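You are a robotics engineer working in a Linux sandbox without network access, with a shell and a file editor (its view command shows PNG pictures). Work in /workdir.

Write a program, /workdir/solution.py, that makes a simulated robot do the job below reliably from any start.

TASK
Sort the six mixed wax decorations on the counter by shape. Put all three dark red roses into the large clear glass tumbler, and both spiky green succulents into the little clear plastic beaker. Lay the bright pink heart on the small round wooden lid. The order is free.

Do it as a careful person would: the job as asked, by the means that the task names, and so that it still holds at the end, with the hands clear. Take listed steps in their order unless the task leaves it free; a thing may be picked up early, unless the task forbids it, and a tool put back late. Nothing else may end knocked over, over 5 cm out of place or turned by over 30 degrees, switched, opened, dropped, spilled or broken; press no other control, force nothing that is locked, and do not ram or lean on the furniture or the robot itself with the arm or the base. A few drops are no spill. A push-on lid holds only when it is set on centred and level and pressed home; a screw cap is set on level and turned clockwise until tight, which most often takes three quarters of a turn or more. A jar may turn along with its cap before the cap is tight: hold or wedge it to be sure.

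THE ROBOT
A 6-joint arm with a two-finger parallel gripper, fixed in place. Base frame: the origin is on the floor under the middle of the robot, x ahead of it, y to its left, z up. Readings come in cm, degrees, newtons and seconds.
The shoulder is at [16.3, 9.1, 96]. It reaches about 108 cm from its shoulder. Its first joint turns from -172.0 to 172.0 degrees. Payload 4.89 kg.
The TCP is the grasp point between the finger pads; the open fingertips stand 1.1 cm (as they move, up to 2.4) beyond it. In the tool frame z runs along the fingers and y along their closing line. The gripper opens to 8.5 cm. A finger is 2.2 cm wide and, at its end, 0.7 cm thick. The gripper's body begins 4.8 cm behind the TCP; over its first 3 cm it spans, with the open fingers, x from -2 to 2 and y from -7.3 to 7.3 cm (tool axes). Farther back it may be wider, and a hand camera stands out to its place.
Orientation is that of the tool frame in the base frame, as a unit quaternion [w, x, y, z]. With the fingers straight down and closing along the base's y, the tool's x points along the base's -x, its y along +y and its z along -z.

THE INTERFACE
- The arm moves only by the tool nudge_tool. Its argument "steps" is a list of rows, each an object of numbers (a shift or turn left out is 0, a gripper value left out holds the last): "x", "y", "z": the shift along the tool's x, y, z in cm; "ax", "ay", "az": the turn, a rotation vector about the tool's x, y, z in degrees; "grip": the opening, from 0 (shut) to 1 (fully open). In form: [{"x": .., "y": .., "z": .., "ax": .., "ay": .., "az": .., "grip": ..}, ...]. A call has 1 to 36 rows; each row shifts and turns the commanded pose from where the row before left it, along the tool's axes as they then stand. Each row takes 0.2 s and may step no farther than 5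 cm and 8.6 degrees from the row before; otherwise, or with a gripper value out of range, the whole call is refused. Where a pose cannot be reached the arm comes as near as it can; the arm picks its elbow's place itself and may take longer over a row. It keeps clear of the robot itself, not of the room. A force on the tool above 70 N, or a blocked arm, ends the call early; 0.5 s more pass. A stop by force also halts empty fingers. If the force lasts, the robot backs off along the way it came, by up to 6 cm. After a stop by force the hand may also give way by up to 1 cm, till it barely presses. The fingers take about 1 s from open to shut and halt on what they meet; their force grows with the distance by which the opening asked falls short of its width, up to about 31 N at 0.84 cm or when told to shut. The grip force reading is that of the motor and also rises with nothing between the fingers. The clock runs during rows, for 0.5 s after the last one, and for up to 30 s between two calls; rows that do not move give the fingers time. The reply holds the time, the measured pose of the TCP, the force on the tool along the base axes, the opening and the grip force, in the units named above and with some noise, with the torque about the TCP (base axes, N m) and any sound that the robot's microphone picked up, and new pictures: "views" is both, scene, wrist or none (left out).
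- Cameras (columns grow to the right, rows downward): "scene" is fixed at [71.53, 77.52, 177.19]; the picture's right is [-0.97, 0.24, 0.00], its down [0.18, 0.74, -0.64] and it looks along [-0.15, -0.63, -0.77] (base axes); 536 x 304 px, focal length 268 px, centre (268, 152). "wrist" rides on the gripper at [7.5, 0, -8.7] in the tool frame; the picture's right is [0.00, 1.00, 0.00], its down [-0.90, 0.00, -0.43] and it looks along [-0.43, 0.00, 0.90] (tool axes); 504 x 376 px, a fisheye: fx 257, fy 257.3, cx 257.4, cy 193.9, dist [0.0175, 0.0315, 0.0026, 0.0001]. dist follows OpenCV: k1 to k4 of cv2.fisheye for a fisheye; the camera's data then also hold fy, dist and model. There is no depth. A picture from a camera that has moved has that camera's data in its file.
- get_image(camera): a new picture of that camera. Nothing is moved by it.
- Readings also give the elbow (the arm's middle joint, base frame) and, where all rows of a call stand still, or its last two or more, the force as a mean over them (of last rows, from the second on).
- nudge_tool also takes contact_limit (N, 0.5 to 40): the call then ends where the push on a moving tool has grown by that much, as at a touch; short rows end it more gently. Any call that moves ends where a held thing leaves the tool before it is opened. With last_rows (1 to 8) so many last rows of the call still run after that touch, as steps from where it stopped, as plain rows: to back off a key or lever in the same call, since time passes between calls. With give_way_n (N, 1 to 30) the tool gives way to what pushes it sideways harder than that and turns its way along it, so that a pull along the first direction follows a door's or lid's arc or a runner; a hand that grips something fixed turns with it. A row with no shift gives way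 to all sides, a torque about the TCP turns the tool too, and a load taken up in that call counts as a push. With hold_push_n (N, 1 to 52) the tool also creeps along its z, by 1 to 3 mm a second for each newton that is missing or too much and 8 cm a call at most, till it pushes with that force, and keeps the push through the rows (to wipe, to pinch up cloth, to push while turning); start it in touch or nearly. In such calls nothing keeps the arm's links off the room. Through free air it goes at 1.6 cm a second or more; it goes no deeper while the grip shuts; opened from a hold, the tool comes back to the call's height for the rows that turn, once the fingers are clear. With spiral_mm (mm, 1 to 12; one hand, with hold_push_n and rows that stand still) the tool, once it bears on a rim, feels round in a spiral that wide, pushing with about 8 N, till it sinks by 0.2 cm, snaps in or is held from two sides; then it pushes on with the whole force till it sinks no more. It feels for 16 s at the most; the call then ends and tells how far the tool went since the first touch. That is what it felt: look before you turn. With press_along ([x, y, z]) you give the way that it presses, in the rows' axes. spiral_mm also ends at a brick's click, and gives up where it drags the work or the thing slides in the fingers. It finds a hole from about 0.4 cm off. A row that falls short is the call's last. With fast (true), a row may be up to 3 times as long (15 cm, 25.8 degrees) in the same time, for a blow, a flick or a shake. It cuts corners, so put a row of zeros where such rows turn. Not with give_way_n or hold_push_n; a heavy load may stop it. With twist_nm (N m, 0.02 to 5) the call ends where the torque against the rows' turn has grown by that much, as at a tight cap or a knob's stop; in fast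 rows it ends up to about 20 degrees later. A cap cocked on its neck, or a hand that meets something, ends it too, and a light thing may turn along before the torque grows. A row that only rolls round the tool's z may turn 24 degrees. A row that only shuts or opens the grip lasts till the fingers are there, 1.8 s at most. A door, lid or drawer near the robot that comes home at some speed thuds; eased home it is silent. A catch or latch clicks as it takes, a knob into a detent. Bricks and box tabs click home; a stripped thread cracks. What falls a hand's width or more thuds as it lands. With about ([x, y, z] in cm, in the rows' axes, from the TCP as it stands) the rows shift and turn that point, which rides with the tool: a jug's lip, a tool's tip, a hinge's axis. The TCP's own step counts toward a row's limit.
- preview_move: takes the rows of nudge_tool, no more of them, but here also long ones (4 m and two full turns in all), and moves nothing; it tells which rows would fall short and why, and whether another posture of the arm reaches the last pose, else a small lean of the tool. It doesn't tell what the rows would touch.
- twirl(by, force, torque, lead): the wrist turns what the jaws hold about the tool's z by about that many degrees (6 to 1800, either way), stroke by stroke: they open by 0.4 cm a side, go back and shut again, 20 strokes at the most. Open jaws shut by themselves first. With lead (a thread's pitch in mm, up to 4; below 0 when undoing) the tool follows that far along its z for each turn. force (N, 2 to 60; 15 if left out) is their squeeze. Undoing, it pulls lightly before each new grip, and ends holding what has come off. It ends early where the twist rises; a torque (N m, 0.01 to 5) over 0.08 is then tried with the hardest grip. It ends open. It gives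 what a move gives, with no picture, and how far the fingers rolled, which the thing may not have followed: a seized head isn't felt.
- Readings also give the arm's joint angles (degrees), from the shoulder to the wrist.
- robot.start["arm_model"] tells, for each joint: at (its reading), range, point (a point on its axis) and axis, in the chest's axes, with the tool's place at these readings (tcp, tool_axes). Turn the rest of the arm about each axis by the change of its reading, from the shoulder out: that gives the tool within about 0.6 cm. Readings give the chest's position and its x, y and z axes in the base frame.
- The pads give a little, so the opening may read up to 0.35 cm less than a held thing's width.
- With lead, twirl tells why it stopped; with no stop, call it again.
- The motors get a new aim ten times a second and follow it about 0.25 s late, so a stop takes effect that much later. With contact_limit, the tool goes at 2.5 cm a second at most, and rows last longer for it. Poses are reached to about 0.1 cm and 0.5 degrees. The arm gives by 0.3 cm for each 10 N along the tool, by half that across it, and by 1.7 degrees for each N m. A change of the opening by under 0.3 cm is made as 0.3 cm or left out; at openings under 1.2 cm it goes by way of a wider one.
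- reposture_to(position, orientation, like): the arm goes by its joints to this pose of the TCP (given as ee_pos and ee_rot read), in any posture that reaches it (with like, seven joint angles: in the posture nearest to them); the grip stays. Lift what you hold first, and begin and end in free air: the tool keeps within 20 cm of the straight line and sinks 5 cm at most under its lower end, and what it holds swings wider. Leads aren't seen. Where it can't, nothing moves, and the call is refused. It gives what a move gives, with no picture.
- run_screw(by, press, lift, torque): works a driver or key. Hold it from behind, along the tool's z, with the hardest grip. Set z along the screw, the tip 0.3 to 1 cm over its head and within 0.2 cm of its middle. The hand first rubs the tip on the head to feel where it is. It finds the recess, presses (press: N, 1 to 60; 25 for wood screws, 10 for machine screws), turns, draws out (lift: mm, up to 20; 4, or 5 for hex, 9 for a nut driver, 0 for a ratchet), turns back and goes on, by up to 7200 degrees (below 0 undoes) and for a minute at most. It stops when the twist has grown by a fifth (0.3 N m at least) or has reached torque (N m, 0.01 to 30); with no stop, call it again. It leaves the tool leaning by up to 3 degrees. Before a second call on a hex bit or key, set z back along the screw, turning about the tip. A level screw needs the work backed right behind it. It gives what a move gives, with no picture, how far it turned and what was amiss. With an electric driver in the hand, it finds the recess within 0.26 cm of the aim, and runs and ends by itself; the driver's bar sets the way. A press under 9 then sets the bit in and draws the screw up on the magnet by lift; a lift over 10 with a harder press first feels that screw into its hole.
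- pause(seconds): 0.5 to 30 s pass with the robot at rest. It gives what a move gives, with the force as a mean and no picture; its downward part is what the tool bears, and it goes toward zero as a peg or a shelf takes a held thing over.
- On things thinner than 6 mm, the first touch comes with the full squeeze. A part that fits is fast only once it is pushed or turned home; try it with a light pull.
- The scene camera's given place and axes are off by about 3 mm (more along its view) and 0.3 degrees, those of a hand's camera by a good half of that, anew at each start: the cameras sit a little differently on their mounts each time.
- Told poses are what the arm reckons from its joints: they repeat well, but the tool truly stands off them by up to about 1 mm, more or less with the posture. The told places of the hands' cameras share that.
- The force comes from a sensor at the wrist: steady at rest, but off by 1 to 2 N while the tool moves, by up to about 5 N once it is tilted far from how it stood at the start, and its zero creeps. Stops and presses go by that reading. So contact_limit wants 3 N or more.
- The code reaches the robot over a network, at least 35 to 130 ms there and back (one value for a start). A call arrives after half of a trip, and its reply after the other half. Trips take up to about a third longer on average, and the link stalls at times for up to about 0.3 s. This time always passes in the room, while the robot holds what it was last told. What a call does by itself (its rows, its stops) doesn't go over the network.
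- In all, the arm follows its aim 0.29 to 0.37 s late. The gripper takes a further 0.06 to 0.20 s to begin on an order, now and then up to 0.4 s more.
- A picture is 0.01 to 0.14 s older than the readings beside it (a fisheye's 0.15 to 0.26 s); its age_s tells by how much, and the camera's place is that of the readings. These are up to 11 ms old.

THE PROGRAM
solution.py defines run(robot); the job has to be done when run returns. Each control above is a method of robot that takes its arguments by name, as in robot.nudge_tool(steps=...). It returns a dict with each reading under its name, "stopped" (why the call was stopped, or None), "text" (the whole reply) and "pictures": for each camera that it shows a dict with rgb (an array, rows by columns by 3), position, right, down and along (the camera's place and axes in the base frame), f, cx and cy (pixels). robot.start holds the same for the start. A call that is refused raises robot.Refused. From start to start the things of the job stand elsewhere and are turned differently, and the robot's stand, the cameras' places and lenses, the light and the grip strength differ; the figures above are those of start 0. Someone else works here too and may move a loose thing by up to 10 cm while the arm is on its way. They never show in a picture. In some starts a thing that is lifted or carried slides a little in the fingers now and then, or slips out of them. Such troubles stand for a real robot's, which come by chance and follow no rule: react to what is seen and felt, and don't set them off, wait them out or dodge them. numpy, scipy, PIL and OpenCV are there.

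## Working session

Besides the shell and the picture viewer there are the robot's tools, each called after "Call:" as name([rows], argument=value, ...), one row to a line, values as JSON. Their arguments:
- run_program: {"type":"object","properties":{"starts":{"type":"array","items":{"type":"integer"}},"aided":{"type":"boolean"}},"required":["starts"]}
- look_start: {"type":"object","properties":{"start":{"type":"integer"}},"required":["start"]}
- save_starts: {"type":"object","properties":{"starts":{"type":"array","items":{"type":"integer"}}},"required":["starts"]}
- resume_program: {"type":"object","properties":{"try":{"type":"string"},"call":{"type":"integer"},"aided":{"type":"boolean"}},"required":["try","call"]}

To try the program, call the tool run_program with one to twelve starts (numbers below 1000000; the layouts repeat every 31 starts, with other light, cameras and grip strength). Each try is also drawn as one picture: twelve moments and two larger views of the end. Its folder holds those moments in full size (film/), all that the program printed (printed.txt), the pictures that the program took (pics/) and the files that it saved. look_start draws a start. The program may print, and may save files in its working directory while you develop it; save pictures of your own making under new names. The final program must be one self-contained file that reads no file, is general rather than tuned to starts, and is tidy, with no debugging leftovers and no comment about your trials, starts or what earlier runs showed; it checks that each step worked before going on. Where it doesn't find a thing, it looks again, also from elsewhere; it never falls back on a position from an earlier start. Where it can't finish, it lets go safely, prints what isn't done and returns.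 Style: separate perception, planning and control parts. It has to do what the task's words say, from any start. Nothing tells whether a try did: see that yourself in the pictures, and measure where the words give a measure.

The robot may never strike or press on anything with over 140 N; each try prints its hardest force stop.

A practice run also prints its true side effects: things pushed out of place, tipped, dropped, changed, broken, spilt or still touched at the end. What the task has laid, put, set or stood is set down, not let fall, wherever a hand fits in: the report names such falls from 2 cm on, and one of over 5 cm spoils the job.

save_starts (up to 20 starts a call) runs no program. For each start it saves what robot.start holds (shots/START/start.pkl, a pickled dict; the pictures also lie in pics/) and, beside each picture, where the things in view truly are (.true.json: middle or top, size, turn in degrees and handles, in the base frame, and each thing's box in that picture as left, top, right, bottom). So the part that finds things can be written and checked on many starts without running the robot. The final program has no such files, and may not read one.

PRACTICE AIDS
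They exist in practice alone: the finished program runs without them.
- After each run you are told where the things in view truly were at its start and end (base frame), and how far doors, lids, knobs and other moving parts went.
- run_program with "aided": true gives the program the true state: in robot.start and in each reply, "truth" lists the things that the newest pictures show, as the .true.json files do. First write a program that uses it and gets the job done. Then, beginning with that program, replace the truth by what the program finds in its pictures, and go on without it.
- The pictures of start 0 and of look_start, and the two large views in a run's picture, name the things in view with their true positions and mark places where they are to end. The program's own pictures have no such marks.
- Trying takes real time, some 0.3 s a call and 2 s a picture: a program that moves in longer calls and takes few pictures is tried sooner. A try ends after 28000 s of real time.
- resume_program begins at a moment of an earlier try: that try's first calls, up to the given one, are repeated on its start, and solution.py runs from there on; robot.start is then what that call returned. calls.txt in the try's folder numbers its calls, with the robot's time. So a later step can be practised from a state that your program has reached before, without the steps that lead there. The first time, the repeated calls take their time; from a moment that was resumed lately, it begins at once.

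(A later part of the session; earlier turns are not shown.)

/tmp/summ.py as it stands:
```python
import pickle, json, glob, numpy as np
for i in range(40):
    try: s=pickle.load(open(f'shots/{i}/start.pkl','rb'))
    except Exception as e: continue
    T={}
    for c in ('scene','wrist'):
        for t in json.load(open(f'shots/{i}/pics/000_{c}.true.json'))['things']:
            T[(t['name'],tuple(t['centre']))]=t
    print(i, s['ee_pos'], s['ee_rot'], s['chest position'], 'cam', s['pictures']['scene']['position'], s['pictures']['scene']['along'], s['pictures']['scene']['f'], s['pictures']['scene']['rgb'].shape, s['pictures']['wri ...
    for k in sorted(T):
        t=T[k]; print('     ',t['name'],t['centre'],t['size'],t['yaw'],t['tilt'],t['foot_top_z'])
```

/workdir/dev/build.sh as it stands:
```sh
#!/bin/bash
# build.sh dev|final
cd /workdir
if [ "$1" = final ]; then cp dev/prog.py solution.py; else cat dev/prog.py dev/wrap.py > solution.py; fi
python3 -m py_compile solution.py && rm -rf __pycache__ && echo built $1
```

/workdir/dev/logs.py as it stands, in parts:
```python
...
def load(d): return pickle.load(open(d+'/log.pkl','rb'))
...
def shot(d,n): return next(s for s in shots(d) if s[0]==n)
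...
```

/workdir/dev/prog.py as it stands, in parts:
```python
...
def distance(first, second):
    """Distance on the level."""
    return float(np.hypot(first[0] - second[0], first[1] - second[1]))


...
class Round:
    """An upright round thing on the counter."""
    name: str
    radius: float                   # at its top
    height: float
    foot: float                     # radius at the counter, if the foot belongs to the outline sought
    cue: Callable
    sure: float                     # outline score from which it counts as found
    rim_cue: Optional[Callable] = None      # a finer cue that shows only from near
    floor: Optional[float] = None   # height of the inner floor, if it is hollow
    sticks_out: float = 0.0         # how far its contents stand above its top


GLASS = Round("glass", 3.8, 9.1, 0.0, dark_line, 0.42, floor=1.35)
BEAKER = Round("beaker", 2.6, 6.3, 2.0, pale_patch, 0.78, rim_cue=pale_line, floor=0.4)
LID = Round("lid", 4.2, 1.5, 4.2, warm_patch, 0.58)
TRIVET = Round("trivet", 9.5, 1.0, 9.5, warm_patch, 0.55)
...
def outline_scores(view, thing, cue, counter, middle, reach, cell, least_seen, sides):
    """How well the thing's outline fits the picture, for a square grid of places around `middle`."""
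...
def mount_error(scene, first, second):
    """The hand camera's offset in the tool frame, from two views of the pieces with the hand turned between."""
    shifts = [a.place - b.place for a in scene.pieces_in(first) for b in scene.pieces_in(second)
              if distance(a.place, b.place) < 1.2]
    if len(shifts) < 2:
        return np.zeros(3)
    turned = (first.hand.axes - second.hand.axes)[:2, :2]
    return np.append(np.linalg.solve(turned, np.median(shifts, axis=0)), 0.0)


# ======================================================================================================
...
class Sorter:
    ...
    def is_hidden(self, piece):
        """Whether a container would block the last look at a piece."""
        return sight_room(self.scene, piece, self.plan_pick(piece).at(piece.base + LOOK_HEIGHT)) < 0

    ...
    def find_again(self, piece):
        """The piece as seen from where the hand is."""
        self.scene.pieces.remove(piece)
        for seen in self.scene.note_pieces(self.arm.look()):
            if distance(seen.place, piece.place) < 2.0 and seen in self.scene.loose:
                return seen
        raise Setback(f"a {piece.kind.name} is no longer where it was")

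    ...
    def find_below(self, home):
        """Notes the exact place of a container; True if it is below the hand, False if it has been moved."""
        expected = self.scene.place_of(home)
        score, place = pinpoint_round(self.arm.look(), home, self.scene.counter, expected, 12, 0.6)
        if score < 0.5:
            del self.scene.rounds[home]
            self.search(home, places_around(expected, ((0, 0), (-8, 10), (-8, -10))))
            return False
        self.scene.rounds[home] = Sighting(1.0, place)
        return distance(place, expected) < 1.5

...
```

View /tmp/m.png

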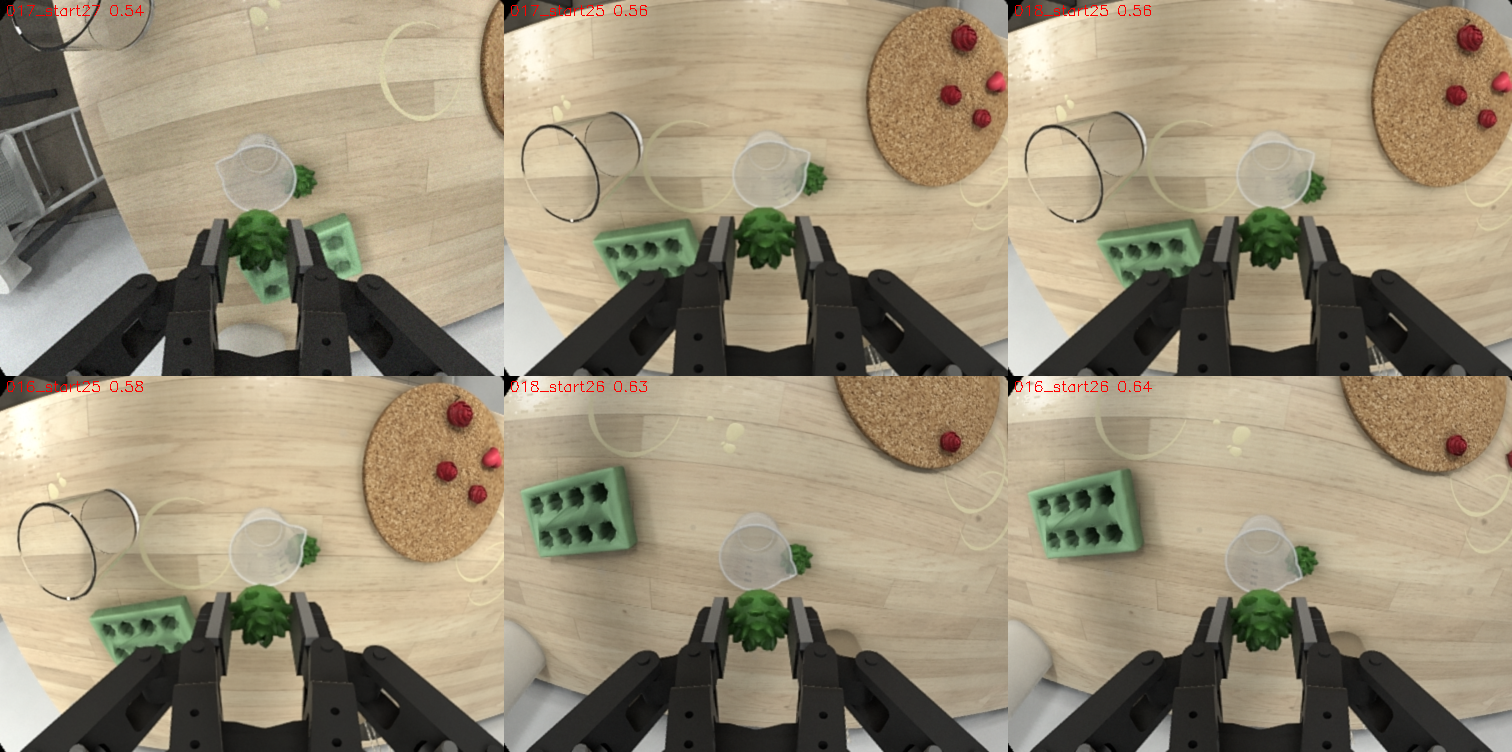

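```bash
cd /workdir; cat > dev/t25.py <<'E'
import sys,re,glob; sys.path.insert(0,'/workdir/dev')
import logs,cv2,numpy as np,prog
for thing in (prog.GLASS,prog.LID):
    rows=[]
    for d in sorted(glob.glob('/workdir/runs/01[4-8]_*')):
        L=open(d+'/trace.txt').read().split('\n')
        for i,l in enumerate(L):
            m=re.match(r'#(\d+) pinpoint %s score (\S+) off (\S+) \[(.*)\]'%thing.name,l)
            if m and 'find_below' in L[i+1]: rows.append((float(m[2]),d,int(m[1]),np.array([float(x) for x in m[4].split()])))
    F=[]
    for sc,d,n,pl in rows[::3 if thing is prog.GLASS else 1]:
        _,mk,last,tr,f=logs.shot(d,n); v=mk()
        S=prog.outline_scores(v,thing,thing.cue,91.,pl,12,0.12,0.6,64)
        g=(np.arange(len(S))-len(S)//2)*0.12; R=np.hypot(*np.meshgrid(g,g))
        F.append((round(float(S[R>2*thing.radius].max()),2),round(float(S[(R>1.5)&(R<2*thing.radius)].max()),2)))
    print(thing.name,'far false',sorted(f[0] for f in F)[-8:],'near false',sorted(f[1] for f in F)[-6:])
E
python3 dev/t25.py
```

```text
glass far false [0.07, 0.08, 0.08, 0.08, 0.08, 0.1, 0.11, 0.11] near false [0.07, 0.07, 0.08, 0.08, 0.09, 0.11]
lid far false [0.28, 0.28, 0.28, 0.31, 0.34, 0.34, 0.35, 0.35] near false [0.36, 0.36, 0.36, 0.37, 0.4, 0.42]
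```

```bash
cd /workdir; ls runs/016_start26 runs/018_start29; grep -il "dropped" runs/016_start*/*.txt; python3 dev/summ.py '014_*' '015_*' '016_*' | grep -i "slipped" | cut -c1-200
```

```text
runs/016_start26:
calls.txt
film
film.png
log.pkl
pics
printed.txt
solution.py
trace.txt

runs/018_start29:
calls.txt
film
film.png
log.pkl
pics
printed.txt
solution.py
trace.txt
runs/016_start1/trace.txt
runs/016_start14/trace.txt
    #76 Dropped('the piece slipped out of the fingers') [ 76.5  25.2 105.9] stopped in row 6: the  ('succulent', [76.7, 24.1, 93.1], 0)
    #150 Dropped('the piece slipped out of the fingers') [ 75.3   4.8 105.7] stopped in row 8: the  ('rose', [79.3, -3.5, 93.4], 0)
    #54 Dropped('the piece slipped out of the fingers') [ 66.8   5.  105.9] stopped in row 7: the  ('succulent', [67.6, 14.2, 92.2], 0)
    #125 Dropped('the piece slipped out of the fingers') [ 66.5   5.4 105.9] stopped in row 17: the ('succulent', [65.9, 5.4, 92.5], 0)
    #53 Dropped('the piece slipped out of the fingers') [65.9  2.9 98.3] stopped in row 2: the  ('succulent', [66.0, 2.8, 93.2], 0)
    #103 Dropped('the piece slipped out of the fingers') [ 68.3  10.  106. ] stopped in row 5: the  ('succulent', [68.4, 10.0, 93.1], 0)
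    #76 Dropped('the piece slipped out of the fingers') [63.3 18.5 98.4] stopped in row 2: the  ('succulent', [63.3, 18.4, 93.2], 0)
    #160 Dropped('the piece slipped out of the fingers') [ 61.5   0.6 106. ] stopped in row 7: the  ('succulent', [60.3, 8.3, 92.2], 121)
    #206 Dropped('the piece slipped out of the fingers') [ 76.    1.1 106. ] stopped in row 7: the  ('heart', [78.0, 3.0, 91.7], 0)
```

```bash
cd /workdir; python3 - <<'E'
p='/workdir/dev/prog.py'; s=open(p).read()
def rep(a,b):
    global s
    assert s.count(a)==1,(s.count(a),a); s=s.replace(a,b)
rep('''    sure: float                     # outline score from which it counts as found
''','''    sure: float                     # outline score from which it counts as found
    sure_below: float = 0.5         # the same when it is right below the hand
''')
rep('''GLASS = Round("glass", 3.8, 9.1, 0.0, dark_line, 0.42, floor=1.35)
BEAKER = Round("beaker", 2.6, 6.3, 2.0, pale_patch, 0.78, rim_cue=pale_line, floor=0.4)
''','''GLASS = Round("glass", 3.8, 9.1, 0.0, dark_line, 0.42, sure_below=0.4, floor=1.35)
BEAKER = Round("beaker", 2.6, 6.3, 2.0, pale_patch, 0.78, sure_below=0.38, rim_cue=pale_line, floor=0.4)
''')
rep("        if score < 0.5:\n","        if score < home.sure_below:\n")
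rep('''    if len(shifts) < 2:
        return np.zeros(3)
    turned = (first.hand.axes - second.hand.axes)[:2, :2]
''','''    turned = (first.hand.axes - second.hand.axes)[:2, :2]
    if len(shifts) < 2 or abs(np.linalg.det(turned)) < 0.5:
        return np.zeros(3)
''')
open(p,'w').write(s)
E
dev/build.sh dev; ls runs | sed 's/.*start//' | sort -n | uniq | tr '\n' ' '; echo; ls runs | grep -E "^01[4-8]" | sed 's/.*start//' | awk '{print $1%31}' | sort -n | uniq -c | awk '{printf "%s:%s ",$2,$1}'
```

```text
built dev
0 1 2 3 4 5 6 8 9 10 12 13 14 16 17 21 24 25 26 27 28 29 30 62 64 66 69 73 76 77 80 81 82 84 85 
0:3 1:3 2:1 3:1 4:1 5:1 6:1 7:1 8:1 9:1 11:1 12:1 13:1 14:3 15:1 16:1 17:1 18:1 19:1 20:1 22:1 23:1 24:2 25:3 26:3 27:1 29:3 30:1 
```

Call:
run_program(starts=[103,114,120,121,95,96,97,98,99,100,101,102], aided=true)

```text
start 103: the program ran to its end; ended at 331 s after 186 calls; force stops 0; side effects: none; picture: runs/019_start103/film.png
truly, at the start (base frame, cm): wax rose middle [73.4, 20.0, 93.0], turned -90.0 degrees; candle glass middle [87.6, -22.5, 95.6], turned -7.0 degrees; wax rose middle [82.9, 12.8, 93.0], turned -56.0 degrees; wax rose middle [78.5, 19.8, 92.9], turned 146.0 degrees; wax succulent middle [76.7, 14.4, 93.2], turned -90.0 degrees; plastic beaker middle [84.9, 0.1, 94.2], turned -64.0 degrees; wax succulent middle [85.4, 20.5, 93.1], turned 43.0 degrees; wax heart middle [81.0, 27.0, 92.7], turned -85.0 degrees; wooden candle lid middle [67.7, 50.3, 91.7], turned 81.0 degrees
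truly, at the end (base frame, cm): candle glass middle [87.6, -22.5, 95.6], turned -7.0 degrees; wax succulent middle [84.7, 1.0, 94.9], turned -113.0 degrees; plastic beaker middle [84.9, 0.2, 94.2], turned -64.0 degrees; wax succulent middle [84.8, -0.1, 92.5], turned 7.0 degrees; wax heart middle [68.0, 50.2, 93.2], turned -119.0 degrees; wooden candle lid middle [67.7, 50.3, 91.7], turned 81.0 degrees; number two cork trivet middle [79.9, 20.0, 91.5], turned -90.0 degrees; candle wick middle [98.7, 18.4, 97.3], turned 30.0 degrees; candle wick middle [100.2, 20.2, 97.3], turned -10.0 degrees
truly, parts that move: top wax counter drawer slides from 0 (shut) to 475 (open) mm: 0 at the start, 0 to 0 on the way, 0 at the end; second wax counter drawer slides from 0 (shut) to 475 (open) mm: 0 at the start, 0 to 0 on the way, 0 at the end; left wax counter cupboard door turns from 0 (shut) to 94 (open) degrees: 0 at the start, 0 to 0 on the way, 0 at the end
Setback: a heart is no longer where it was.
All six decorations are sorted.

start 114: the program ran to its end; ended at 358 s after 199 calls; force stops 0; side effects: none; picture: runs/019_start114/film.png
truly, at the start (base frame, cm): wax rose middle [45.6, -47.0, 93.0], turned 40.0 degrees; candle glass middle [31.5, -48.6, 95.6], turned -137.0 degrees; wax rose middle [44.1, -38.4, 93.0], turned 52.0 degrees; wax rose middle [51.3, -36.6, 92.9], turned 126.0 degrees; wax succulent middle [40.2, -41.0, 93.2], turned -135.0 degrees; plastic beaker middle [18.4, -68.7, 94.2], turned 137.0 degrees; wax succulent middle [52.1, -43.8, 93.1], turned -146.0 degrees; wax heart middle [48.1, -33.1, 92.7], turned -135.0 degrees; wooden candle lid middle [75.1, -35.8, 91.7], turned -120.0 degrees
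truly, at the end (base frame, cm): candle glass middle [31.5, -48.6, 95.6], turned -137.0 degrees; wax succulent middle [18.5, -68.6, 92.6], turned 147.0 degrees; plastic beaker middle [18.3, -68.7, 94.2], turned 137.0 degrees; wax succulent middle [18.0, -68.7, 94.9], turned 157.0 degrees; wax heart middle [75.0, -35.6, 93.2], turned -83.0 degrees; wooden candle lid middle [75.1, -35.8, 91.7], turned -120.0 degrees; number two cork trivet middle [46.4, -39.3, 91.5], turned -135.0 degrees; candle wick middle [54.6, -49.7, 97.3], turned -15.0 degrees; candle wick middle [56.9, -49.5, 97.3], turned -55.0 degrees; candle wick middle [54.7, -51.8, 97.3], turned -135.0 degrees; candle wick middle [57.0, -51.8, 97.3], turned -95.0 degrees; wick tin middle [55.8, -50.7, 94.0], turned -135.0 degrees; soy wax slab middle [89.5, -17.9, 96.4], turned -138.0 degrees; vanilla candle middle [79.8, -39.4, 145.6], turned -129.0 degrees; lemon candle middle [71.4, -47.9, 145.6], turned -144.0 degrees
Setback: the fingers closed on nothing.
All six decorations are sorted.

start 120: the program ran to its end; ended at 467 s after 248 calls; force stops 0; side effects: none; picture: runs/019_start120/film.png
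truly, at the start (base frame, cm): wax rose middle [70.4, 19.8, 93.0], turned 82.0 degrees; candle glass middle [59.7, -23.8, 95.6], turned -142.0 degrees; wax rose middle [73.2, 15.1, 93.0], turned -90.0 degrees; wax rose middle [67.1, 27.6, 92.9], turned 6.0 degrees; wax succulent middle [66.8, 15.1, 93.2], turned -90.0 degrees; plastic beaker middle [76.2, -14.1, 94.2], turned -124.0 degrees; wax succulent middle [76.5, 20.7, 93.1], turned -90.0 degrees; wax heart middle [63.4, 22.2, 92.7], turned 48.0 degrees; wooden candle lid middle [60.5, 48.0, 91.7], turned -169.0 degrees
truly, at the end (base frame, cm): wax rose middle [61.8, -23.9, 93.7], turned 85.0 degrees; candle glass middle [59.7, -23.8, 95.6], turned -142.0 degrees; wax rose middle [59.3, -23.4, 93.3], turned -92.0 degrees; wax rose middle [59.6, -25.7, 93.2], turned -56.0 degrees; wax succulent middle [76.1, -13.8, 94.9], turned -131.0 degrees; plastic beaker middle [76.2, -14.1, 94.2], turned -125.0 degrees; wax succulent middle [76.0, -13.9, 92.5], turned -130.0 degrees; wooden candle lid middle [60.5, 48.0, 91.7], turned -169.0 degrees; decoration mould middle [89.3, -11.7, 92.1], turned -78.0 degrees; kitchen roll middle [106.3, -21.4, 102.5], turned -90.0 degrees; number two cork trivet middle [70.0, 20.7, 91.5], turned -90.0 degrees
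Setback: the piece slipped out of the fingers.
Setback: the piece slipped out of the fingers.
All six decorations are sorted.

start 121: the program ran to its end; ended at 374 s after 200 calls; force stops 0; side effects: none; picture: runs/019_start121/film.png
truly, at the start (base frame, cm): wax rose middle [85.8, 25.0, 93.0], turned -179.0 degrees; candle glass middle [81.7, -19.4, 95.6], turned 165.0 degrees; wax rose middle [84.6, 20.2, 93.0], turned 142.0 degrees; wax rose middle [83.9, 30.6, 92.9], turned -90.0 degrees; wax succulent middle [76.9, 18.9, 93.2], turned 80.0 degrees; plastic beaker middle [78.5, 8.9, 94.2], turned -112.0 degrees; wax succulent middle [81.0, 25.9, 93.1], turned 97.0 degrees; wax heart middle [73.7, 26.4, 92.7], turned -7.0 degrees; wooden candle lid middle [76.4, 58.2, 91.7], turned 132.0 degrees
truly, at the end (base frame, cm): wax rose middle [80.9, -17.8, 93.4], turned 168.0 degrees; candle glass middle [81.7, -19.4, 95.6], turned 165.0 degrees; wax rose middle [83.8, -18.9, 93.2], turned -146.0 degrees; wax succulent middle [78.5, 9.0, 94.9], turned 83.0 degrees; plastic beaker middle [78.5, 9.0, 94.2], turned -112.0 degrees; wax succulent middle [78.5, 9.3, 92.5], turned 72.0 degrees; wax heart middle [76.4, 58.1, 93.2], turned 17.0 degrees; wooden candle lid middle [76.4, 58.2, 91.7], turned 132.0 degrees; number two cork trivet middle [80.7, 25.0, 91.5], turned -90.0 degrees; candle wick middle [98.7, 23.5, 97.3], turned 30.0 degrees
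truly, parts that move: top wax counter drawer slides from 0 (shut) to 475 (open) mm: 0 at the start, 0 to 0 on the way, 0 at the end; left wax counter cupboard door turns from 0 (shut) to 94 (open) degrees: 0 at the start, 0 to 0 on the way, 0 at the end; second wax counter drawer slides from 0 (shut) to 475 (open) mm: 0 at the start, 0 to 0 on the way, 0 at the end
Setback: the piece slipped out of the fingers.
All six decorations are sorted.

start 95: the program ran to its end; ended at 348 s after 197 calls; force stops 0; side effects: none; picture: runs/019_start95/film.png
truly, at the start (base frame, cm): wax rose middle [58.5, 9.3, 93.0], turned -90.0 degrees; candle glass middle [52.3, -10.5, 95.6], turned -13.0 degrees; wax rose middle [61.9, 14.2, 93.0], turned -67.0 degrees; wax rose middle [68.2, 14.9, 92.9], turned -90.0 degrees; wax succulent middle [66.0, 3.0, 93.2], turned -115.0 degrees; plastic beaker middle [81.8, -8.7, 94.2], turned 137.0 degrees; wax succulent middle [68.3, 10.0, 93.1], turned -178.0 degrees; wax heart middle [62.8, 8.1, 92.7], turned 84.0 degrees; wooden candle lid middle [64.3, 50.9, 91.7], turned 2.0 degrees; number two cork trivet middle [65.0, 9.3, 91.5], turned -90.0 degrees
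truly, at the end (base frame, cm): candle glass middle [52.3, -10.5, 95.6], turned -13.0 degrees; wax rose middle [51.3, -9.1, 93.3], turned -84.0 degrees; wax succulent middle [81.7, -8.5, 92.6], turned -108.0 degrees; plastic beaker middle [81.8, -8.6, 94.2], turned 136.0 degrees; wax succulent middle [81.9, -8.2, 94.9], turned 126.0 degrees; wax heart middle [64.4, 50.9, 93.2], turned 113.0 degrees; wooden candle lid middle [64.3, 50.9, 91.7], turned 2.0 degrees; number two cork trivet middle [65.0, 9.3, 91.5], turned -90.0 degrees
Setback: the fingers closed on nothing.
All six decorations are sorted.

start 96: the program ran to its end; ended at 293 s after 167 calls; force stops 0; side effects: none; picture: runs/019_start96/film.png
truly, at the start (base frame, cm): wax rose middle [63.5, 13.0, 93.0], turned -90.0 degrees; candle glass middle [63.4, -14.1, 95.6], turned -128.0 degrees; wax rose middle [73.2, 7.4, 93.0], turned -90.0 degrees; wax rose middle [70.2, 16.6, 92.9], turned 115.0 degrees; wax succulent middle [68.3, 9.2, 93.2], turned -169.0 degrees; plastic beaker middle [90.9, 1.5, 94.2], turned -54.0 degrees; wax succulent middle [76.5, 13.0, 93.1], turned -90.0 degrees; wax heart middle [64.6, 19.0, 92.7], turned 172.0 degrees; wooden candle lid middle [59.6, 40.1, 91.7], turned -173.0 degrees
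truly, at the end (base frame, cm): wax rose middle [63.2, -12.7, 93.7], turned -89.0 degrees; candle glass middle [63.4, -14.1, 95.6], turned -128.0 degrees; wax rose middle [61.7, -15.5, 93.3], turned 153.0 degrees; wax succulent middle [90.9, 1.5, 92.6], turned -176.0 degrees; plastic beaker middle [91.0, 1.3, 94.2], turned -54.0 degrees; wax succulent middle [91.4, 1.3, 94.9], turned -107.0 degrees; wax heart middle [59.7, 40.4, 93.2], turned -176.0 degrees; wooden candle lid middle [59.6, 40.1, 91.7], turned -173.0 degrees; number two cork trivet middle [70.0, 13.0, 91.5], turned -90.0 degrees
truly, parts that move: top wax counter drawer slides from 0 (shut) to 475 (open) mm: 0 at the start, 0 to 0 on the way, 0 at the end; second wax counter drawer slides from 0 (shut) to 475 (open) mm: 0 at the start, 0 to 0 on the way, 0 at the end
All six decorations are sorted.

start 97: the program ran to its end; ended at 324 s after 169 calls; force stops 0; side effects: none; picture: runs/019_start97/film.png
truly, at the start (base frame, cm): wax rose middle [71.7, 10.5, 93.0], turned 167.0 degrees; candle glass middle [73.1, -24.9, 95.6], turned 119.0 degrees; wax rose middle [76.3, 15.8, 93.0], turned 21.0 degrees; wax rose middle [73.8, 21.0, 92.9], turned 149.0 degrees; wax succulent middle [66.8, 10.3, 93.2], turned -90.0 degrees; plastic beaker middle [85.6, 6.5, 94.2], turned 145.0 degrees; wax succulent middle [71.2, 15.4, 93.1], turned -87.0 degrees; wax heart middle [65.3, 20.6, 92.7], turned -170.0 degrees; wooden candle lid middle [59.1, 52.5, 91.7], turned -145.0 degrees
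truly, at the end (base frame, cm): candle glass middle [73.1, -24.9, 95.6], turned 119.0 degrees; wax succulent middle [85.5, 6.7, 92.6], turned -101.0 degrees; plastic beaker middle [85.6, 6.5, 94.2], turned 145.0 degrees; wax succulent middle [85.5, 7.0, 94.9], turned -139.0 degrees; wax heart middle [59.1, 52.9, 93.2], turned -147.0 degrees; wooden candle lid middle [59.1, 52.5, 91.7], turned -145.0 degrees; number two cork trivet middle [70.0, 15.9, 91.5], turned -90.0 degrees
truly, parts that move: left wax counter cupboard door turns from 0 (shut) to 94 (open) degrees: 0 at the start, 0 to 0 on the way, 0 at the end; top wax counter drawer slides from 0 (shut) to 475 (open) mm: 0 at the start, 0 to 0 on the way, 0 at the end; second wax counter drawer slides from 0 (shut) to 475 (open) mm: 0 at the start, 0 to 0 on the way, 0 at the end
All six decorations are sorted.

start 98: the program ran to its end; ended at 313 s after 173 calls; force stops 0; side effects: none; picture: runs/019_start98/film.png
truly, at the start (base frame, cm): wax rose middle [58.2, 30.0, 93.0], turned -90.0 degrees; candle glass middle [60.1, 13.7, 95.6], turned 120.0 degrees; wax rose middle [67.9, 24.4, 93.0], turned -90.0 degrees; wax rose middle [67.4, 35.8, 92.9], turned 167.0 degrees; wax succulent middle [63.4, 24.2, 93.2], turned -81.0 degrees; plastic beaker middle [84.7, 27.8, 94.2], turned 130.0 degrees; wax succulent middle [69.1, 29.8, 93.1], turned 170.0 degrees; wax heart middle [61.2, 34.4, 92.7], turned 111.0 degrees; wooden candle lid middle [82.6, 45.0, 91.7], turned 66.0 degrees
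truly, at the end (base frame, cm): wax rose middle [61.8, 12.6, 93.7], turned -141.0 degrees; candle glass middle [60.1, 13.7, 95.6], turned 120.0 degrees; wax succulent middle [84.6, 28.3, 92.6], turned -94.0 degrees; plastic beaker middle [84.7, 28.1, 94.2], turned 130.0 degrees; wax succulent middle [84.3, 28.0, 94.9], turned 169.0 degrees; wax heart middle [83.0, 45.1, 93.2], turned 107.0 degrees; wooden candle lid middle [82.6, 45.0, 91.7], turned 66.0 degrees; number two cork trivet middle [64.7, 30.0, 91.5], turned -90.0 degrees
All six decorations are sorted.

start 99: the program ran to its end; ended at 313 s after 173 calls; force stops 0; side effects: none; picture: runs/019_start99/film.png
truly, at the start (base frame, cm): wax rose middle [69.9, 29.3, 93.0], turned -69.0 degrees; candle glass middle [73.3, 10.7, 95.6], turned -166.0 degrees; wax rose middle [74.6, 30.7, 93.0], turned 97.0 degrees; wax rose middle [76.2, 36.0, 92.9], turned -116.0 degrees; wax succulent middle [71.8, 24.4, 93.2], turned -90.0 degrees; plastic beaker middle [77.0, -11.7, 94.2], turned 167.0 degrees; wax succulent middle [80.5, 30.1, 93.1], turned 167.0 degrees; wax heart middle [71.8, 35.6, 92.7], turned -90.0 degrees; wooden candle lid middle [64.1, 73.9, 91.7], turned -103.0 degrees
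truly, at the end (base frame, cm): candle glass middle [73.3, 10.7, 95.6], turned -166.0 degrees; wax succulent middle [76.9, -11.4, 94.9], turned -90.0 degrees; plastic beaker middle [77.0, -11.5, 94.2], turned 167.0 degrees; wax heart middle [63.9, 73.7, 93.2], turned -65.0 degrees; wooden candle lid middle [64.1, 73.9, 91.7], turned -103.0 degrees; number two cork trivet middle [75.0, 30.0, 91.5], turned -90.0 degrees; candle wick middle [88.7, 28.4, 97.3], turned 30.0 degrees; candle wick middle [90.2, 30.2, 97.3], turned -10.0 degrees; candle wick middle [90.3, 27.0, 97.3], turned -90.0 degrees; candle wick middle [91.9, 28.6, 97.3], turned -50.0 degrees; wick tin middle [90.3, 28.6, 94.0], turned -90.0 degrees
All six decorations are sorted.

start 100: the program ran to its end; ended at 293 s after 165 calls; force stops 0; side effects: none; picture: runs/019_start100/film.png
truly, at the start (base frame, cm): wax rose middle [56.1, 20.0, 93.0], turned -90.0 degrees; candle glass middle [60.8, -4.9, 95.6], turned -21.0 degrees; wax rose middle [67.1, 14.3, 93.0], turned 159.0 degrees; wax rose middle [62.1, 20.3, 92.9], turned -141.0 degrees; wax succulent middle [61.0, 13.8, 93.2], turned 140.0 degrees; plastic beaker middle [79.6, 23.9, 94.2], turned 171.0 degrees; wax succulent middle [68.6, 21.7, 93.1], turned -30.0 degrees; wax heart middle [63.1, 25.4, 92.7], turned 154.0 degrees; wooden candle lid middle [62.5, 47.1, 91.7], turned -163.0 degrees
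truly, at the end (base frame, cm): wax rose middle [60.3, -7.0, 93.6], turned 10.0 degrees; candle glass middle [60.8, -4.9, 95.6], turned -21.0 degrees; wax rose middle [59.3, -4.4, 93.3], turned -162.0 degrees; wax succulent middle [79.6, 23.5, 92.6], turned 137.0 degrees; plastic beaker middle [79.6, 23.7, 94.2], turned 172.0 degrees; wax succulent middle [79.7, 24.1, 94.9], turned -38.0 degrees; wax heart middle [62.9, 47.5, 93.2], turned 152.0 degrees; wooden candle lid middle [62.5, 47.1, 91.7], turned -163.0 degrees; number two cork trivet middle [62.6, 20.0, 91.5], turned -90.0 degrees
All six decorations are sorted.

start 101: the program ran to its end; ended at 362 s after 192 calls; force stops 0; side effects: none; picture: runs/019_start101/film.png
truly, at the start (base frame, cm): wax rose middle [71.5, 25.1, 93.0], turned 127.0 degrees; candle glass middle [70.8, -22.9, 95.6], turned -74.0 degrees; wax rose middle [77.4, 21.7, 93.0], turned -44.0 degrees; wax rose middle [77.9, 31.5, 92.9], turned 113.0 degrees; wax succulent middle [71.9, 19.4, 93.2], turned -90.0 degrees; plastic beaker middle [92.4, 7.9, 94.2], turned -140.0 degrees; wax succulent middle [78.7, 26.3, 93.1], turned 2.0 degrees; wax heart middle [71.9, 30.6, 92.7], turned -90.0 degrees; wooden candle lid middle [79.0, 50.9, 91.7], turned -77.0 degrees
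truly, at the end (base frame, cm): wax succulent middle [92.2, 7.8, 92.6], turned -135.0 degrees; plastic beaker middle [92.4, 8.0, 94.2], turned -140.0 degrees; wax succulent middle [92.6, 8.6, 95.0], turned -36.0 degrees; wax heart middle [78.8, 50.8, 93.2], turned -87.0 degrees; wooden candle lid middle [79.0, 50.9, 91.7], turned -77.0 degrees; number two cork trivet middle [75.1, 25.0, 91.5], turned -90.0 degrees
truly, parts that move: top wax counter drawer slides from 0 (shut) to 475 (open) mm: 0 at the start, 0 to 0 on the way, 0 at the end
Setback: the piece slipped out of the fingers.
All six decorations are sorted.

start 102: the program ran to its end; ended at 362 s after 198 calls; force stops 0; side effects: none; picture: runs/019_start102/film.png
truly, at the start (base frame, cm): wax rose middle [67.2, 12.9, 93.0], turned 170.0 degrees; candle glass middle [71.7, -8.5, 95.6], turned 93.0 degrees; wax rose middle [75.7, 7.0, 93.0], turned -121.0 degrees; wax rose middle [70.8, 17.7, 92.9], turned -2.0 degrees; wax succulent middle [68.4, 4.9, 93.2], turned -149.0 degrees; plastic beaker middle [76.6, -19.0, 94.2], turned 82.0 degrees; wax succulent middle [76.5, 11.9, 93.1], turned -90.0 degrees; wax heart middle [66.8, 17.5, 92.7], turned -90.0 degrees; wooden candle lid middle [73.0, 35.7, 91.7], turned 154.0 degrees
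truly, at the end (base frame, cm): candle glass middle [71.7, -8.5, 95.6], turned 93.0 degrees; wax succulent middle [76.3, -18.2, 92.6], turned -176.0 degrees; plastic beaker middle [76.3, -18.5, 94.2], turned 83.0 degrees; wax succulent middle [76.2, -18.8, 94.9], turned -136.0 degrees; wax heart middle [73.2, 35.9, 93.2], turned -108.0 degrees; wooden candle lid middle [73.0, 35.7, 91.7], turned 154.0 degrees; number two cork trivet middle [70.0, 11.9, 91.5], turned -90.0 degrees
Setback: the piece slipped out of the fingers.
All six decorations are sorted.
```

```bash
cd /workdir; cp dev/prog.py dev/prog_v6.py; python3 dev/summ.py '019_*' | cut -c1-200; python3 - <<'E'
import sys,glob; sys.path.insert(0,'/workdir/dev')
import logs,numpy as np
# slips: what was the grip before?
for d in sorted(glob.glob('/workdir/runs/019_*')):
    L=logs.load(d)
    for n,(name,k,r) in enumerate(L):
        if 'held thing left' in (r.get('stopped') or ''):
            R=[(i,L[i][2]) for i in range(n-5,n+1) if 'ee_pos' in L[i][2]]
            print(d[18:],[(i,x['finger_gap'],x['gripper_force'],round(x['ee_pos'][2])) for i,x in R],r['stopped'][:18])
E
```

```text
019_start95 n 6 ok  gf 5-19 max 19 F 2 min sc [0.85, 0.66, 0.79] lowerF 0 
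    #101 Setback('the fingers closed on nothing') [68.3 14.9 94.4]  ('rose', [61.9, 14.2, 93.0], 0)
019_start96 n 6 ok  gf 5-18 max 18 F 3 min sc [0.88, 0.77, 0.78] lowerF 0 
019_start97 n 6 ok  gf 8-19 max 19 F 1 min sc [0.88, 0.64, 0.78] lowerF 0 
019_start98 n 6 ok  gf 8-18 max 19 F 2 min sc [0.83, 0.7, 0.82] lowerF 0 
019_start99 n 6 ok  gf 4-19 max 19 F 2 min sc [0.75, 0.47, 0.82] lowerF 0 
019_start100 n 6 ok  gf 10-21 max 22 F 2 min sc [0.83, 0.6, 0.79] lowerF 0 
019_start101 n 6 ok  gf 5-21 max 21 F 1 min sc [0.9, 0.64, 0.85] lowerF 0 
    #121 Dropped('the piece slipped out of the fingers') [ 77.8  31.3 106. ] stopped in row 6: the  ('rose', [77.8, 31.5, 92.9], 0)
019_start102 n 6 ok  gf 5-25 max 25 F 2 min sc [0.91, 0.76, 0.8] lowerF 0 ['#39 plastic beaker moved 0.7']
    #75 Dropped('the piece slipped out of the fingers') [ 66.9  17.3 100.4] stopped in row 2: the  ('heart', [66.9, 17.4, 92.7], 0)
019_start103 n 6 ok  gf 6-17 max 25 F 1 min sc [0.83, 0.76, 0.8] lowerF 0 
    #16 Setback('a heart is no longer where it was') [81.3 27.  99.9]  ('heart', [77.9, 24.1, 92.7], 0)
019_start114 n 6 ok  gf 6-19 max 20 F 2 min sc [0.86, 0.67, 0.8] lowerF 0 
    #32 Setback('the fingers closed on nothing') [ 48.3 -33.   94.5]  ('rose', [51.3, -36.6, 92.9], 0)
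019_start120 n 6 ok  gf 6-23 max 24 F 3 min sc [0.67, 0.71, 0.76] lowerF 0 
    #81 Dropped('the piece slipped out of the fingers') [ 66.8  15.2 106. ] stopped in row 6: the  ('succulent', [66.8, 15.4, 93.2], 0)
    #162 Dropped('the piece slipped out of the fingers') [73.2 15.2 97.5] stopped in row 1: the  ('rose', [73.2, 15.2, 93.0], 0)
019_start121 n 6 ok  gf 6-18 max 19 F 2 min sc [0.87, 0.74, 0.87] lowerF 0 
    #155 Dropped('the piece slipped out of the fingers') [ 84.4   9.1 106. ] stopped in row 5: the  ('succulent', [78.5, 9.0, 94.9], 0)
start101 [(89, 3.4, 0.1, 95), (90, 3.4, 0.5, 94), (91, 3.4, 0.1, 94), (92, 2.72, 0.2, 94), (93, 2.4, 0.2, 94), (94, 2.12, 1.3, 94)] stopped in row 1: 
start101 [(115, 3.4, 0.1, 94), (116, 3.4, 0.2, 94), (117, 2.69, 0.1, 94), (118, 2.4, 0.0, 94), (119, 2.31, 4.7, 94), (120, 2.07, 0.0, 106)] stopped in row 6: 
start102 [(69, 3.39, 0.1, 95), (70, 3.39, 0.1, 94), (71, 3.39, 0.2, 94), (72, 2.72, 0.1, 94), (73, 2.49, 24.9, 94), (74, 2.35, 0.0, 100)] stopped in row 2: 
start120 [(75, 4.48, 0.1, 94), (76, 4.48, 0.0, 94), (77, 3.78, 0.1, 94), (78, 3.46, 0.0, 94), (79, 3.33, 23.4, 94), (80, 3.55, 0.6, 106)] stopped in row 6: 
start120 [(156, 3.52, 0.0, 95), (157, 3.52, 0.1, 95), (158, 2.72, 0.2, 95), (159, 2.4, 0.1, 95), (160, 2.21, 21.7, 95), (161, 2.05, 0.0, 98)] stopped in row 1: 
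start121 [(68, 4.51, 0.0, 95), (69, 4.51, 0.4, 94), (70, 4.51, 0.1, 94), (71, 3.63, 0.1, 94), (72, 3.33, 0.1, 94), (73, 3.26, 3.0, 94)] stopped in row 1: 
start121 [(149, 2.89, 0.0, 94), (150, 2.77, 8.1, 94), (151, 2.96, 0.1, 94), (152, 2.77, 11.9, 94), (153, 2.77, 12.4, 106), (154, 2.33, 0.1, 106)] stopped in row 5: 
start99 [(44, 4.32, 0.3, 94), (45, 4.32, 0.0, 95), (46, 4.32, 0.1, 95), (47, 3.6, 0.0, 95), (48, 3.32, 0.0, 95), (49, 3.16, 2.7, 95)] stopped in row 1: 
```

```bash
cd /workdir; python3 - <<'E'
import sys,glob; sys.path.insert(0,'/workdir/dev')
import logs,numpy as np
for s,a,b in ((101,93,99),(121,72,78),(99,48,54),(101,119,121),(120,79,81),(121,152,156),(102,36,40)):
    print('--',s)
    for n,(name,k,r) in enumerate(logs.load(f'/workdir/runs/019_start{s}')):
        if a<=n<=b and 'ee_pos' in r:
            g=k['steps'][0].get('grip') if 'steps' in k else None
            print(n,name[:5],g and round(g*8.5,2),'z',r['ee_pos'][2],'gap',r['finger_gap'],'gf',r['gripper_force'],'F',r['contact_force'],(r.get('stopped') or '')[:40],'THUD' if 'thud' in r['text'] else '')
E
```

```text
-- 101
93 nudge 2.39 z 94.48 gap 2.4 gf 0.2 F [-0.1, 0.1, 0.0]  
94 nudge 2.08 z 94.49 gap 2.12 gf 1.3 F [0.1, -0.2, 0.1] stopped in row 1: the held thing left th 
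95 nudge 1.77 z 94.49 gap 2.12 gf 10.1 F [-0.1, -0.3, 0.1]  
96 nudge None z 105.97 gap 2.12 gf 10.0 F [-0.4, -0.5, -0.1]  
97 nudge None z 106.0 gap 2.12 gf 9.5 F [0.2, -0.1, 0.2]  
99 nudge None z 103.71 gap 2.12 gf 9.9 F [0.0, -0.2, 0.3]  
-- 121
72 nudge 3.35 z 94.39 gap 3.33 gf 0.1 F [0.1, -0.7, -0.4]  
73 nudge 3.04 z 94.4 gap 3.26 gf 3.0 F [-0.1, -0.4, 0.2] stopped in row 1: the held thing left th 
74 nudge 3.35 z 94.4 gap 3.44 gf 0.0 F [0.1, -0.1, -0.1]  
75 nudge 2.93 z 94.41 gap 3.18 gf 18.2 F [0.1, -0.3, -0.3]  
76 nudge None z 105.97 gap 3.18 gf 18.5 F [-0.1, -0.2, -1.2]  
77 nudge None z 105.93 gap 3.18 gf 18.0 F [0.0, 0.4, -0.3]  
-- 99
48 nudge 3.31 z 94.53 gap 3.32 gf 0.0 F [-0.3, 0.3, 0.5]  
49 nudge 3.0 z 94.55 gap 3.16 gf 2.7 F [0.1, 0.1, 0.4] stopped in row 1: the held thing left th 
50 nudge 3.31 z 94.55 gap 3.32 gf 0.0 F [-0.1, 0.4, 0.3]  
51 nudge 2.83 z 94.57 gap 3.16 gf 18.8 F [0.0, 0.4, 0.3]  
52 nudge None z 106.05 gap 3.16 gf 18.8 F [0.0, 0.4, -0.2]  
53 nudge None z 106.07 gap 3.16 gf 18.1 F [0.3, 0.6, -0.1]  
54 nudge None z 105.97 gap 3.16 gf 18.3 F [0.2, 0.8, 0.3]  
-- 101
119 nudge 2.04 z 94.5 gap 2.31 gf 4.7 F [0.3, -0.1, 0.3]  
120 nudge None z 105.96 gap 2.07 gf 0.0 F [0.1, 0.2, -0.2] stopped in row 6: the held thing left th THUD
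121 nudge 1.73 z 105.96 gap 1.8 gf 0.0 F [0.3, 0.4, -0.2]  
-- 120
79 nudge 3.12 z 94.43 gap 3.33 gf 23.4 F [-1.0, -0.6, 0.4]  
80 nudge None z 106.02 gap 3.55 gf 0.6 F [-0.7, -0.2, 0.0] stopped in row 6: the held thing left th THUD
81 nudge 2.81 z 106.02 gap 2.82 gf 0.1 F [-0.9, -0.1, 0.1]  
-- 121
152 nudge 2.44 z 94.45 gap 2.77 gf 11.9 F [0.5, -0.3, -0.4]  
153 nudge None z 105.94 gap 2.77 gf 12.4 F [-0.2, -0.5, -0.1]  
154 nudge None z 105.96 gap 2.33 gf 0.1 F [-0.1, -0.2, -0.5] stopped in row 5: the held thing left th THUD
155 nudge 2.13 z 105.99 gap 2.04 gf 0.1 F [0.1, 0.1, -0.2]  
156 nudge 8.5 z 105.99 gap 8.51 gf 0.2 F [-0.1, 0.2, -0.4]  
-- 102
36 nudge 3.66 z 99.86 gap 3.64 gf 0.1 F [0.4, 0.3, 0.1]  
37 nudge None z 100.81 gap 3.64 gf 0.1 F [0.5, 0.8, -0.3]  
38 nudge None z 105.9 gap 3.64 gf 0.1 F [1.1, -0.1, -0.4]  
40 nudge None z 105.93 gap 3.64 gf 0.1 F [0.7, -0.3, 0.2]  
```

```bash
cd /workdir; sed -n '/^def obstacles_near/,/^class Stages/p' dev/prog.py; sed -n '/# ----- picking up/,/# ----- putting down/p' dev/prog.py; python3 - <<'E'
import ast,re
src=open('/workdir/dev/prog.py').read(); T=ast.parse(src)
names=[n.name for n in ast.walk(T) if isinstance(n,(ast.FunctionDef,ast.ClassDef))]+[t.id for n in ast.walk(T) if isinstance(n,ast.Assign) for t in ast.walk(n.targets[0]) if isinstance(t,ast.Name)]+[a.asname or a.name for n in ast.walk(T) if isinstance(n,(ast.Import,ast.ImportFrom)) for a in n.names]
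print('used once:',[n for n in set(names) if len(re.findall(r'\b%s\b'%re.escape(n),src))<2]); print(len(src.split('\n')),max(map(len,src.split('\n'))))
E
```

```text
def obstacles_near(scene, place):
    """(place, radius, top) of everything but the piece at `place` and the thing that it lies in or on."""
    rounds = [(scene.place_of(thing), thing.radius + 0.7, scene.top_of(thing) + thing.sticks_out) for thing in ROUNDS
              if scene.place_of(thing) is not None and not scene.is_over(thing, place)]
    return rounds + [(piece.place, piece.width / 2, piece.base + PIECE_HEIGHT) for piece in scene.pieces
                     if distance(piece.place, place) > 1.5]


def clearance(points, obstacles):
    """The least room, on the level, between some points and the obstacles."""
    rooms = [np.linalg.norm(points[points[:, 2] < top + 0.3, :2] - place, axis=1) - radius
             for place, radius, top in obstacles]
    return min((room.min() for room in rooms if len(room)), default=np.inf)


def hollow_things(scene, but=None):
    """(place, radius, top) of the things that a piece could fall into or be hidden behind."""
    return [(scene.place_of(thing), thing.radius, scene.top_of(thing)) for thing in ROUNDS
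            if thing.floor and thing is not but and scene.place_of(thing) is not None]


def sight_room(scene, piece, pose):
    """By how much the hand camera's view of a piece passes clear of the hollow things; below 0 it is hidden."""
    line = np.linspace(pose.locate(HAND_CAMERA), piece.middle, 30)
    return clearance(line, hollow_things(scene)) - piece.width / 3


def plan_lookouts(scene, piece):
    """Two poses side by side above a piece, with as free a view of it as can be had."""
    def pair(twist):
        over = Pose(piece.place, scene.counter + TRAVEL_HEIGHT, twist)
        return [replace(over, place=over.locate((0, aside, 0))[:2]) for aside in (-4.5, 4.5)]

    def merit(poses):
        poses = [leaned_to_reach(pose) for pose in poses]
        if not all(poses):
            return -np.inf
        return min(1.0, *(sight_room(scene, piece, pose) for pose in poses)) - 0.002 * abs(poses[0].twist)

    return max(map(pair, TWISTS), key=merit)


def plan_descent(scene, place, low, high, gap, leans=(0,), shunned=()):
    """The twist and lean with the most room for taking the fingertips from the height `high` down to `low`, or None
    if the place is out of reach. `shunned` holds twists that have failed."""
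    obstacles, options = obstacles_near(scene, place), []
    for twist, lean in product(TWISTS, leans):
        top = leaned_to_reach(Pose(place, high + tip_length(gap), twist, lean))
        if top is None or leaned_to_reach(replace(top, z=scene.counter + TRAVEL_HEIGHT)) is None:
            continue
        descent = Descent(place, gap, twist, top.lean)
        room = clearance(descent.at(low).locate(hand_points(gap)), obstacles)
        merit = min(room, 1.2) + 2 * min(room - 0.3, 0) - 0.003 * abs(twist) - 0.05 * abs(top.lean)
        merit -= sum(abs(wrap(2 * (twist - failed))) < 70 for failed in shunned)
        options.append(replace(descent, merit=merit))
    return max(options, key=lambda descent: descent.merit, default=None)


def plan_pick(scene, piece, shunned):
    return plan_descent(scene, piece.place, piece.base, piece.base + LOOK_HEIGHT, piece.width + PICK_SLACK,
                        (0, 15, -15), shunned)


class Stages(NamedTuple):
    # ----- picking up

    def next_piece(self):
        """The piece with the most room around it. Roses wait for the heart, which a toppled rose would resemble,
        and small roses go first, as there is room to set them aside in the glass."""
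        waiting = [piece for piece in self.scene.loose if self.scene.place_of(piece.kind.home) is not None
                   and self.attempts[piece.kind] < piece.kind.count + self.SPARE_ATTEMPTS]
        if any(piece.kind is HEART for piece in waiting):
            waiting = [piece for piece in waiting if piece.kind is not ROSE]

        def merit(piece):
            descent = plan_pick(self.scene, piece, self.failed_twists[piece.kind])
            return descent.merit - 0.6 * piece.width * (piece.kind is ROSE) if descent else -np.inf
        return max(waiting, key=merit, default=None)

    def plan_pick(self, piece):
        descent = plan_pick(self.scene, piece, self.failed_twists[piece.kind])
        if descent is None:
            raise Setback(f"a {piece.kind.name} lies out of reach")
        return descent

    def is_hidden(self, piece):
        """Whether a container would block the last look at a piece."""
        return sight_room(self.scene, piece, self.plan_pick(piece).at(piece.base + LOOK_HEIGHT)) < 0

    def gauge(self, piece):
        """Measures a piece from two places; it may have landed on something higher than the counter."""
        views = [self.look_from(pose) for pose in plan_lookouts(self.scene, piece)]
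        measured = triangulate(self.scene, piece, *views)
        if measured:
            middle, piece.width = measured
            piece.place = middle[:2]
            if middle[2] > piece.middle[2] + 1.0:
                piece.base = middle[2] - PIECE_MIDDLE
                self.scene.ledges.append((piece.place, piece.base))

    def hover_over(self, piece):
        """Brings the open fingers low over a piece; returns the piece as last seen, and the way down to it."""
        for _ in range(3):
            descent = self.plan_pick(piece)
            pose = descent.at(piece.base + LOOK_HEIGHT)
            self.travel(pose)
            self.arm.set_gap(descent.gap)
            if self.arm.feel_toward(pose, 1.0):
                self.failed_twists[piece.kind].append(descent.twist)
                raise Setback(f"the hand met something over a {piece.kind.name}")
            expected, piece = piece, piece if self.is_hidden(piece) else self.find_again(piece)
            if distance(piece.place, expected.place) < 0.8 and piece.width < expected.width + 0.3:
                return piece, replace(descent, place=piece.place, gap=self.arm.gap)
        raise Setback(f"a {piece.kind.name} could not be pinpointed")

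    def find_again(self, piece):
        """The piece as seen from where the hand is."""
        self.scene.pieces.remove(piece)
        for seen in self.scene.note_pieces(self.arm.look()):
            if distance(seen.place, piece.place) < 2.0 and seen in self.scene.loose:
                return seen
        raise Setback(f"a {piece.kind.name} is no longer where it was")

    def pick(self, piece):
        """Takes a piece at its foot, where it is widest: the fingertips first feel for the surface."""
        if piece.base < self.scene.top_of(TRIVET) - 0.5 or self.is_hidden(piece):
            self.gauge(piece)
        piece, descent = self.hover_over(piece)
        self.arm.move(descent.at(piece.base + LOOK_HEIGHT), tolerance=0.15)
        touched = (self.arm.feel_toward(descent.at(piece.base + 0.4), 0.25)
                   or self.arm.feel_toward(descent.at(piece.base - 1.2), 0.1))
        surface = self.arm.tip_height
        try:
            if not touched or surface > piece.base + 0.45:
                raise Setback(f"the fingertips did not reach the surface beside a {piece.kind.name}")
            self.arm.move(replace(descent, gap=piece.width).at(surface + 0.08), tolerance=0.07)
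            self.arm.pinch(piece.width)
        except Setback:
            self.failed_twists[piece.kind].append(descent.twist)
            self.arm.release(descent.gap)
            raise
        if self.last_pick is None and self.scene.is_over(TRIVET, piece.place, -2.5):
            self.scene.counter = surface - TRIVET.height
        self.last_pick = descent.at(surface)
        self.failed_twists[piece.kind].clear()
        self.scene.pieces.remove(piece)
        return piece

    # ----- putting down
used once: ['run']
1140 120
```

```bash
cd /workdir; python3 - <<'E'
p='/workdir/dev/prog.py'; s=open(p).read()
a='''            expected, piece = piece, piece if self.is_hidden(piece) else self.find_again(piece)
            if distance(piece.place, expected.place) < 0.8 and piece.width < expected.width + 0.3:
                return piece, replace(descent, place=piece.place, gap=self.arm.gap)
'''
b='''            seen = piece if self.is_hidden(piece) else self.find_again(piece)
            if distance(seen.place, piece.place) < 0.8 and seen.width < piece.width + 0.3:
                return seen, replace(descent, place=seen.place, gap=self.arm.gap)
            piece = seen
'''
assert s.count(a)==1; open(p,'w').write(s.replace(a,b))
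E
dev/build.sh final; cp dev/prog.py dev/prog_v7.py; grep -nE "truth|open\(|pickle|TEST" solution.py
```

```text
built final
```

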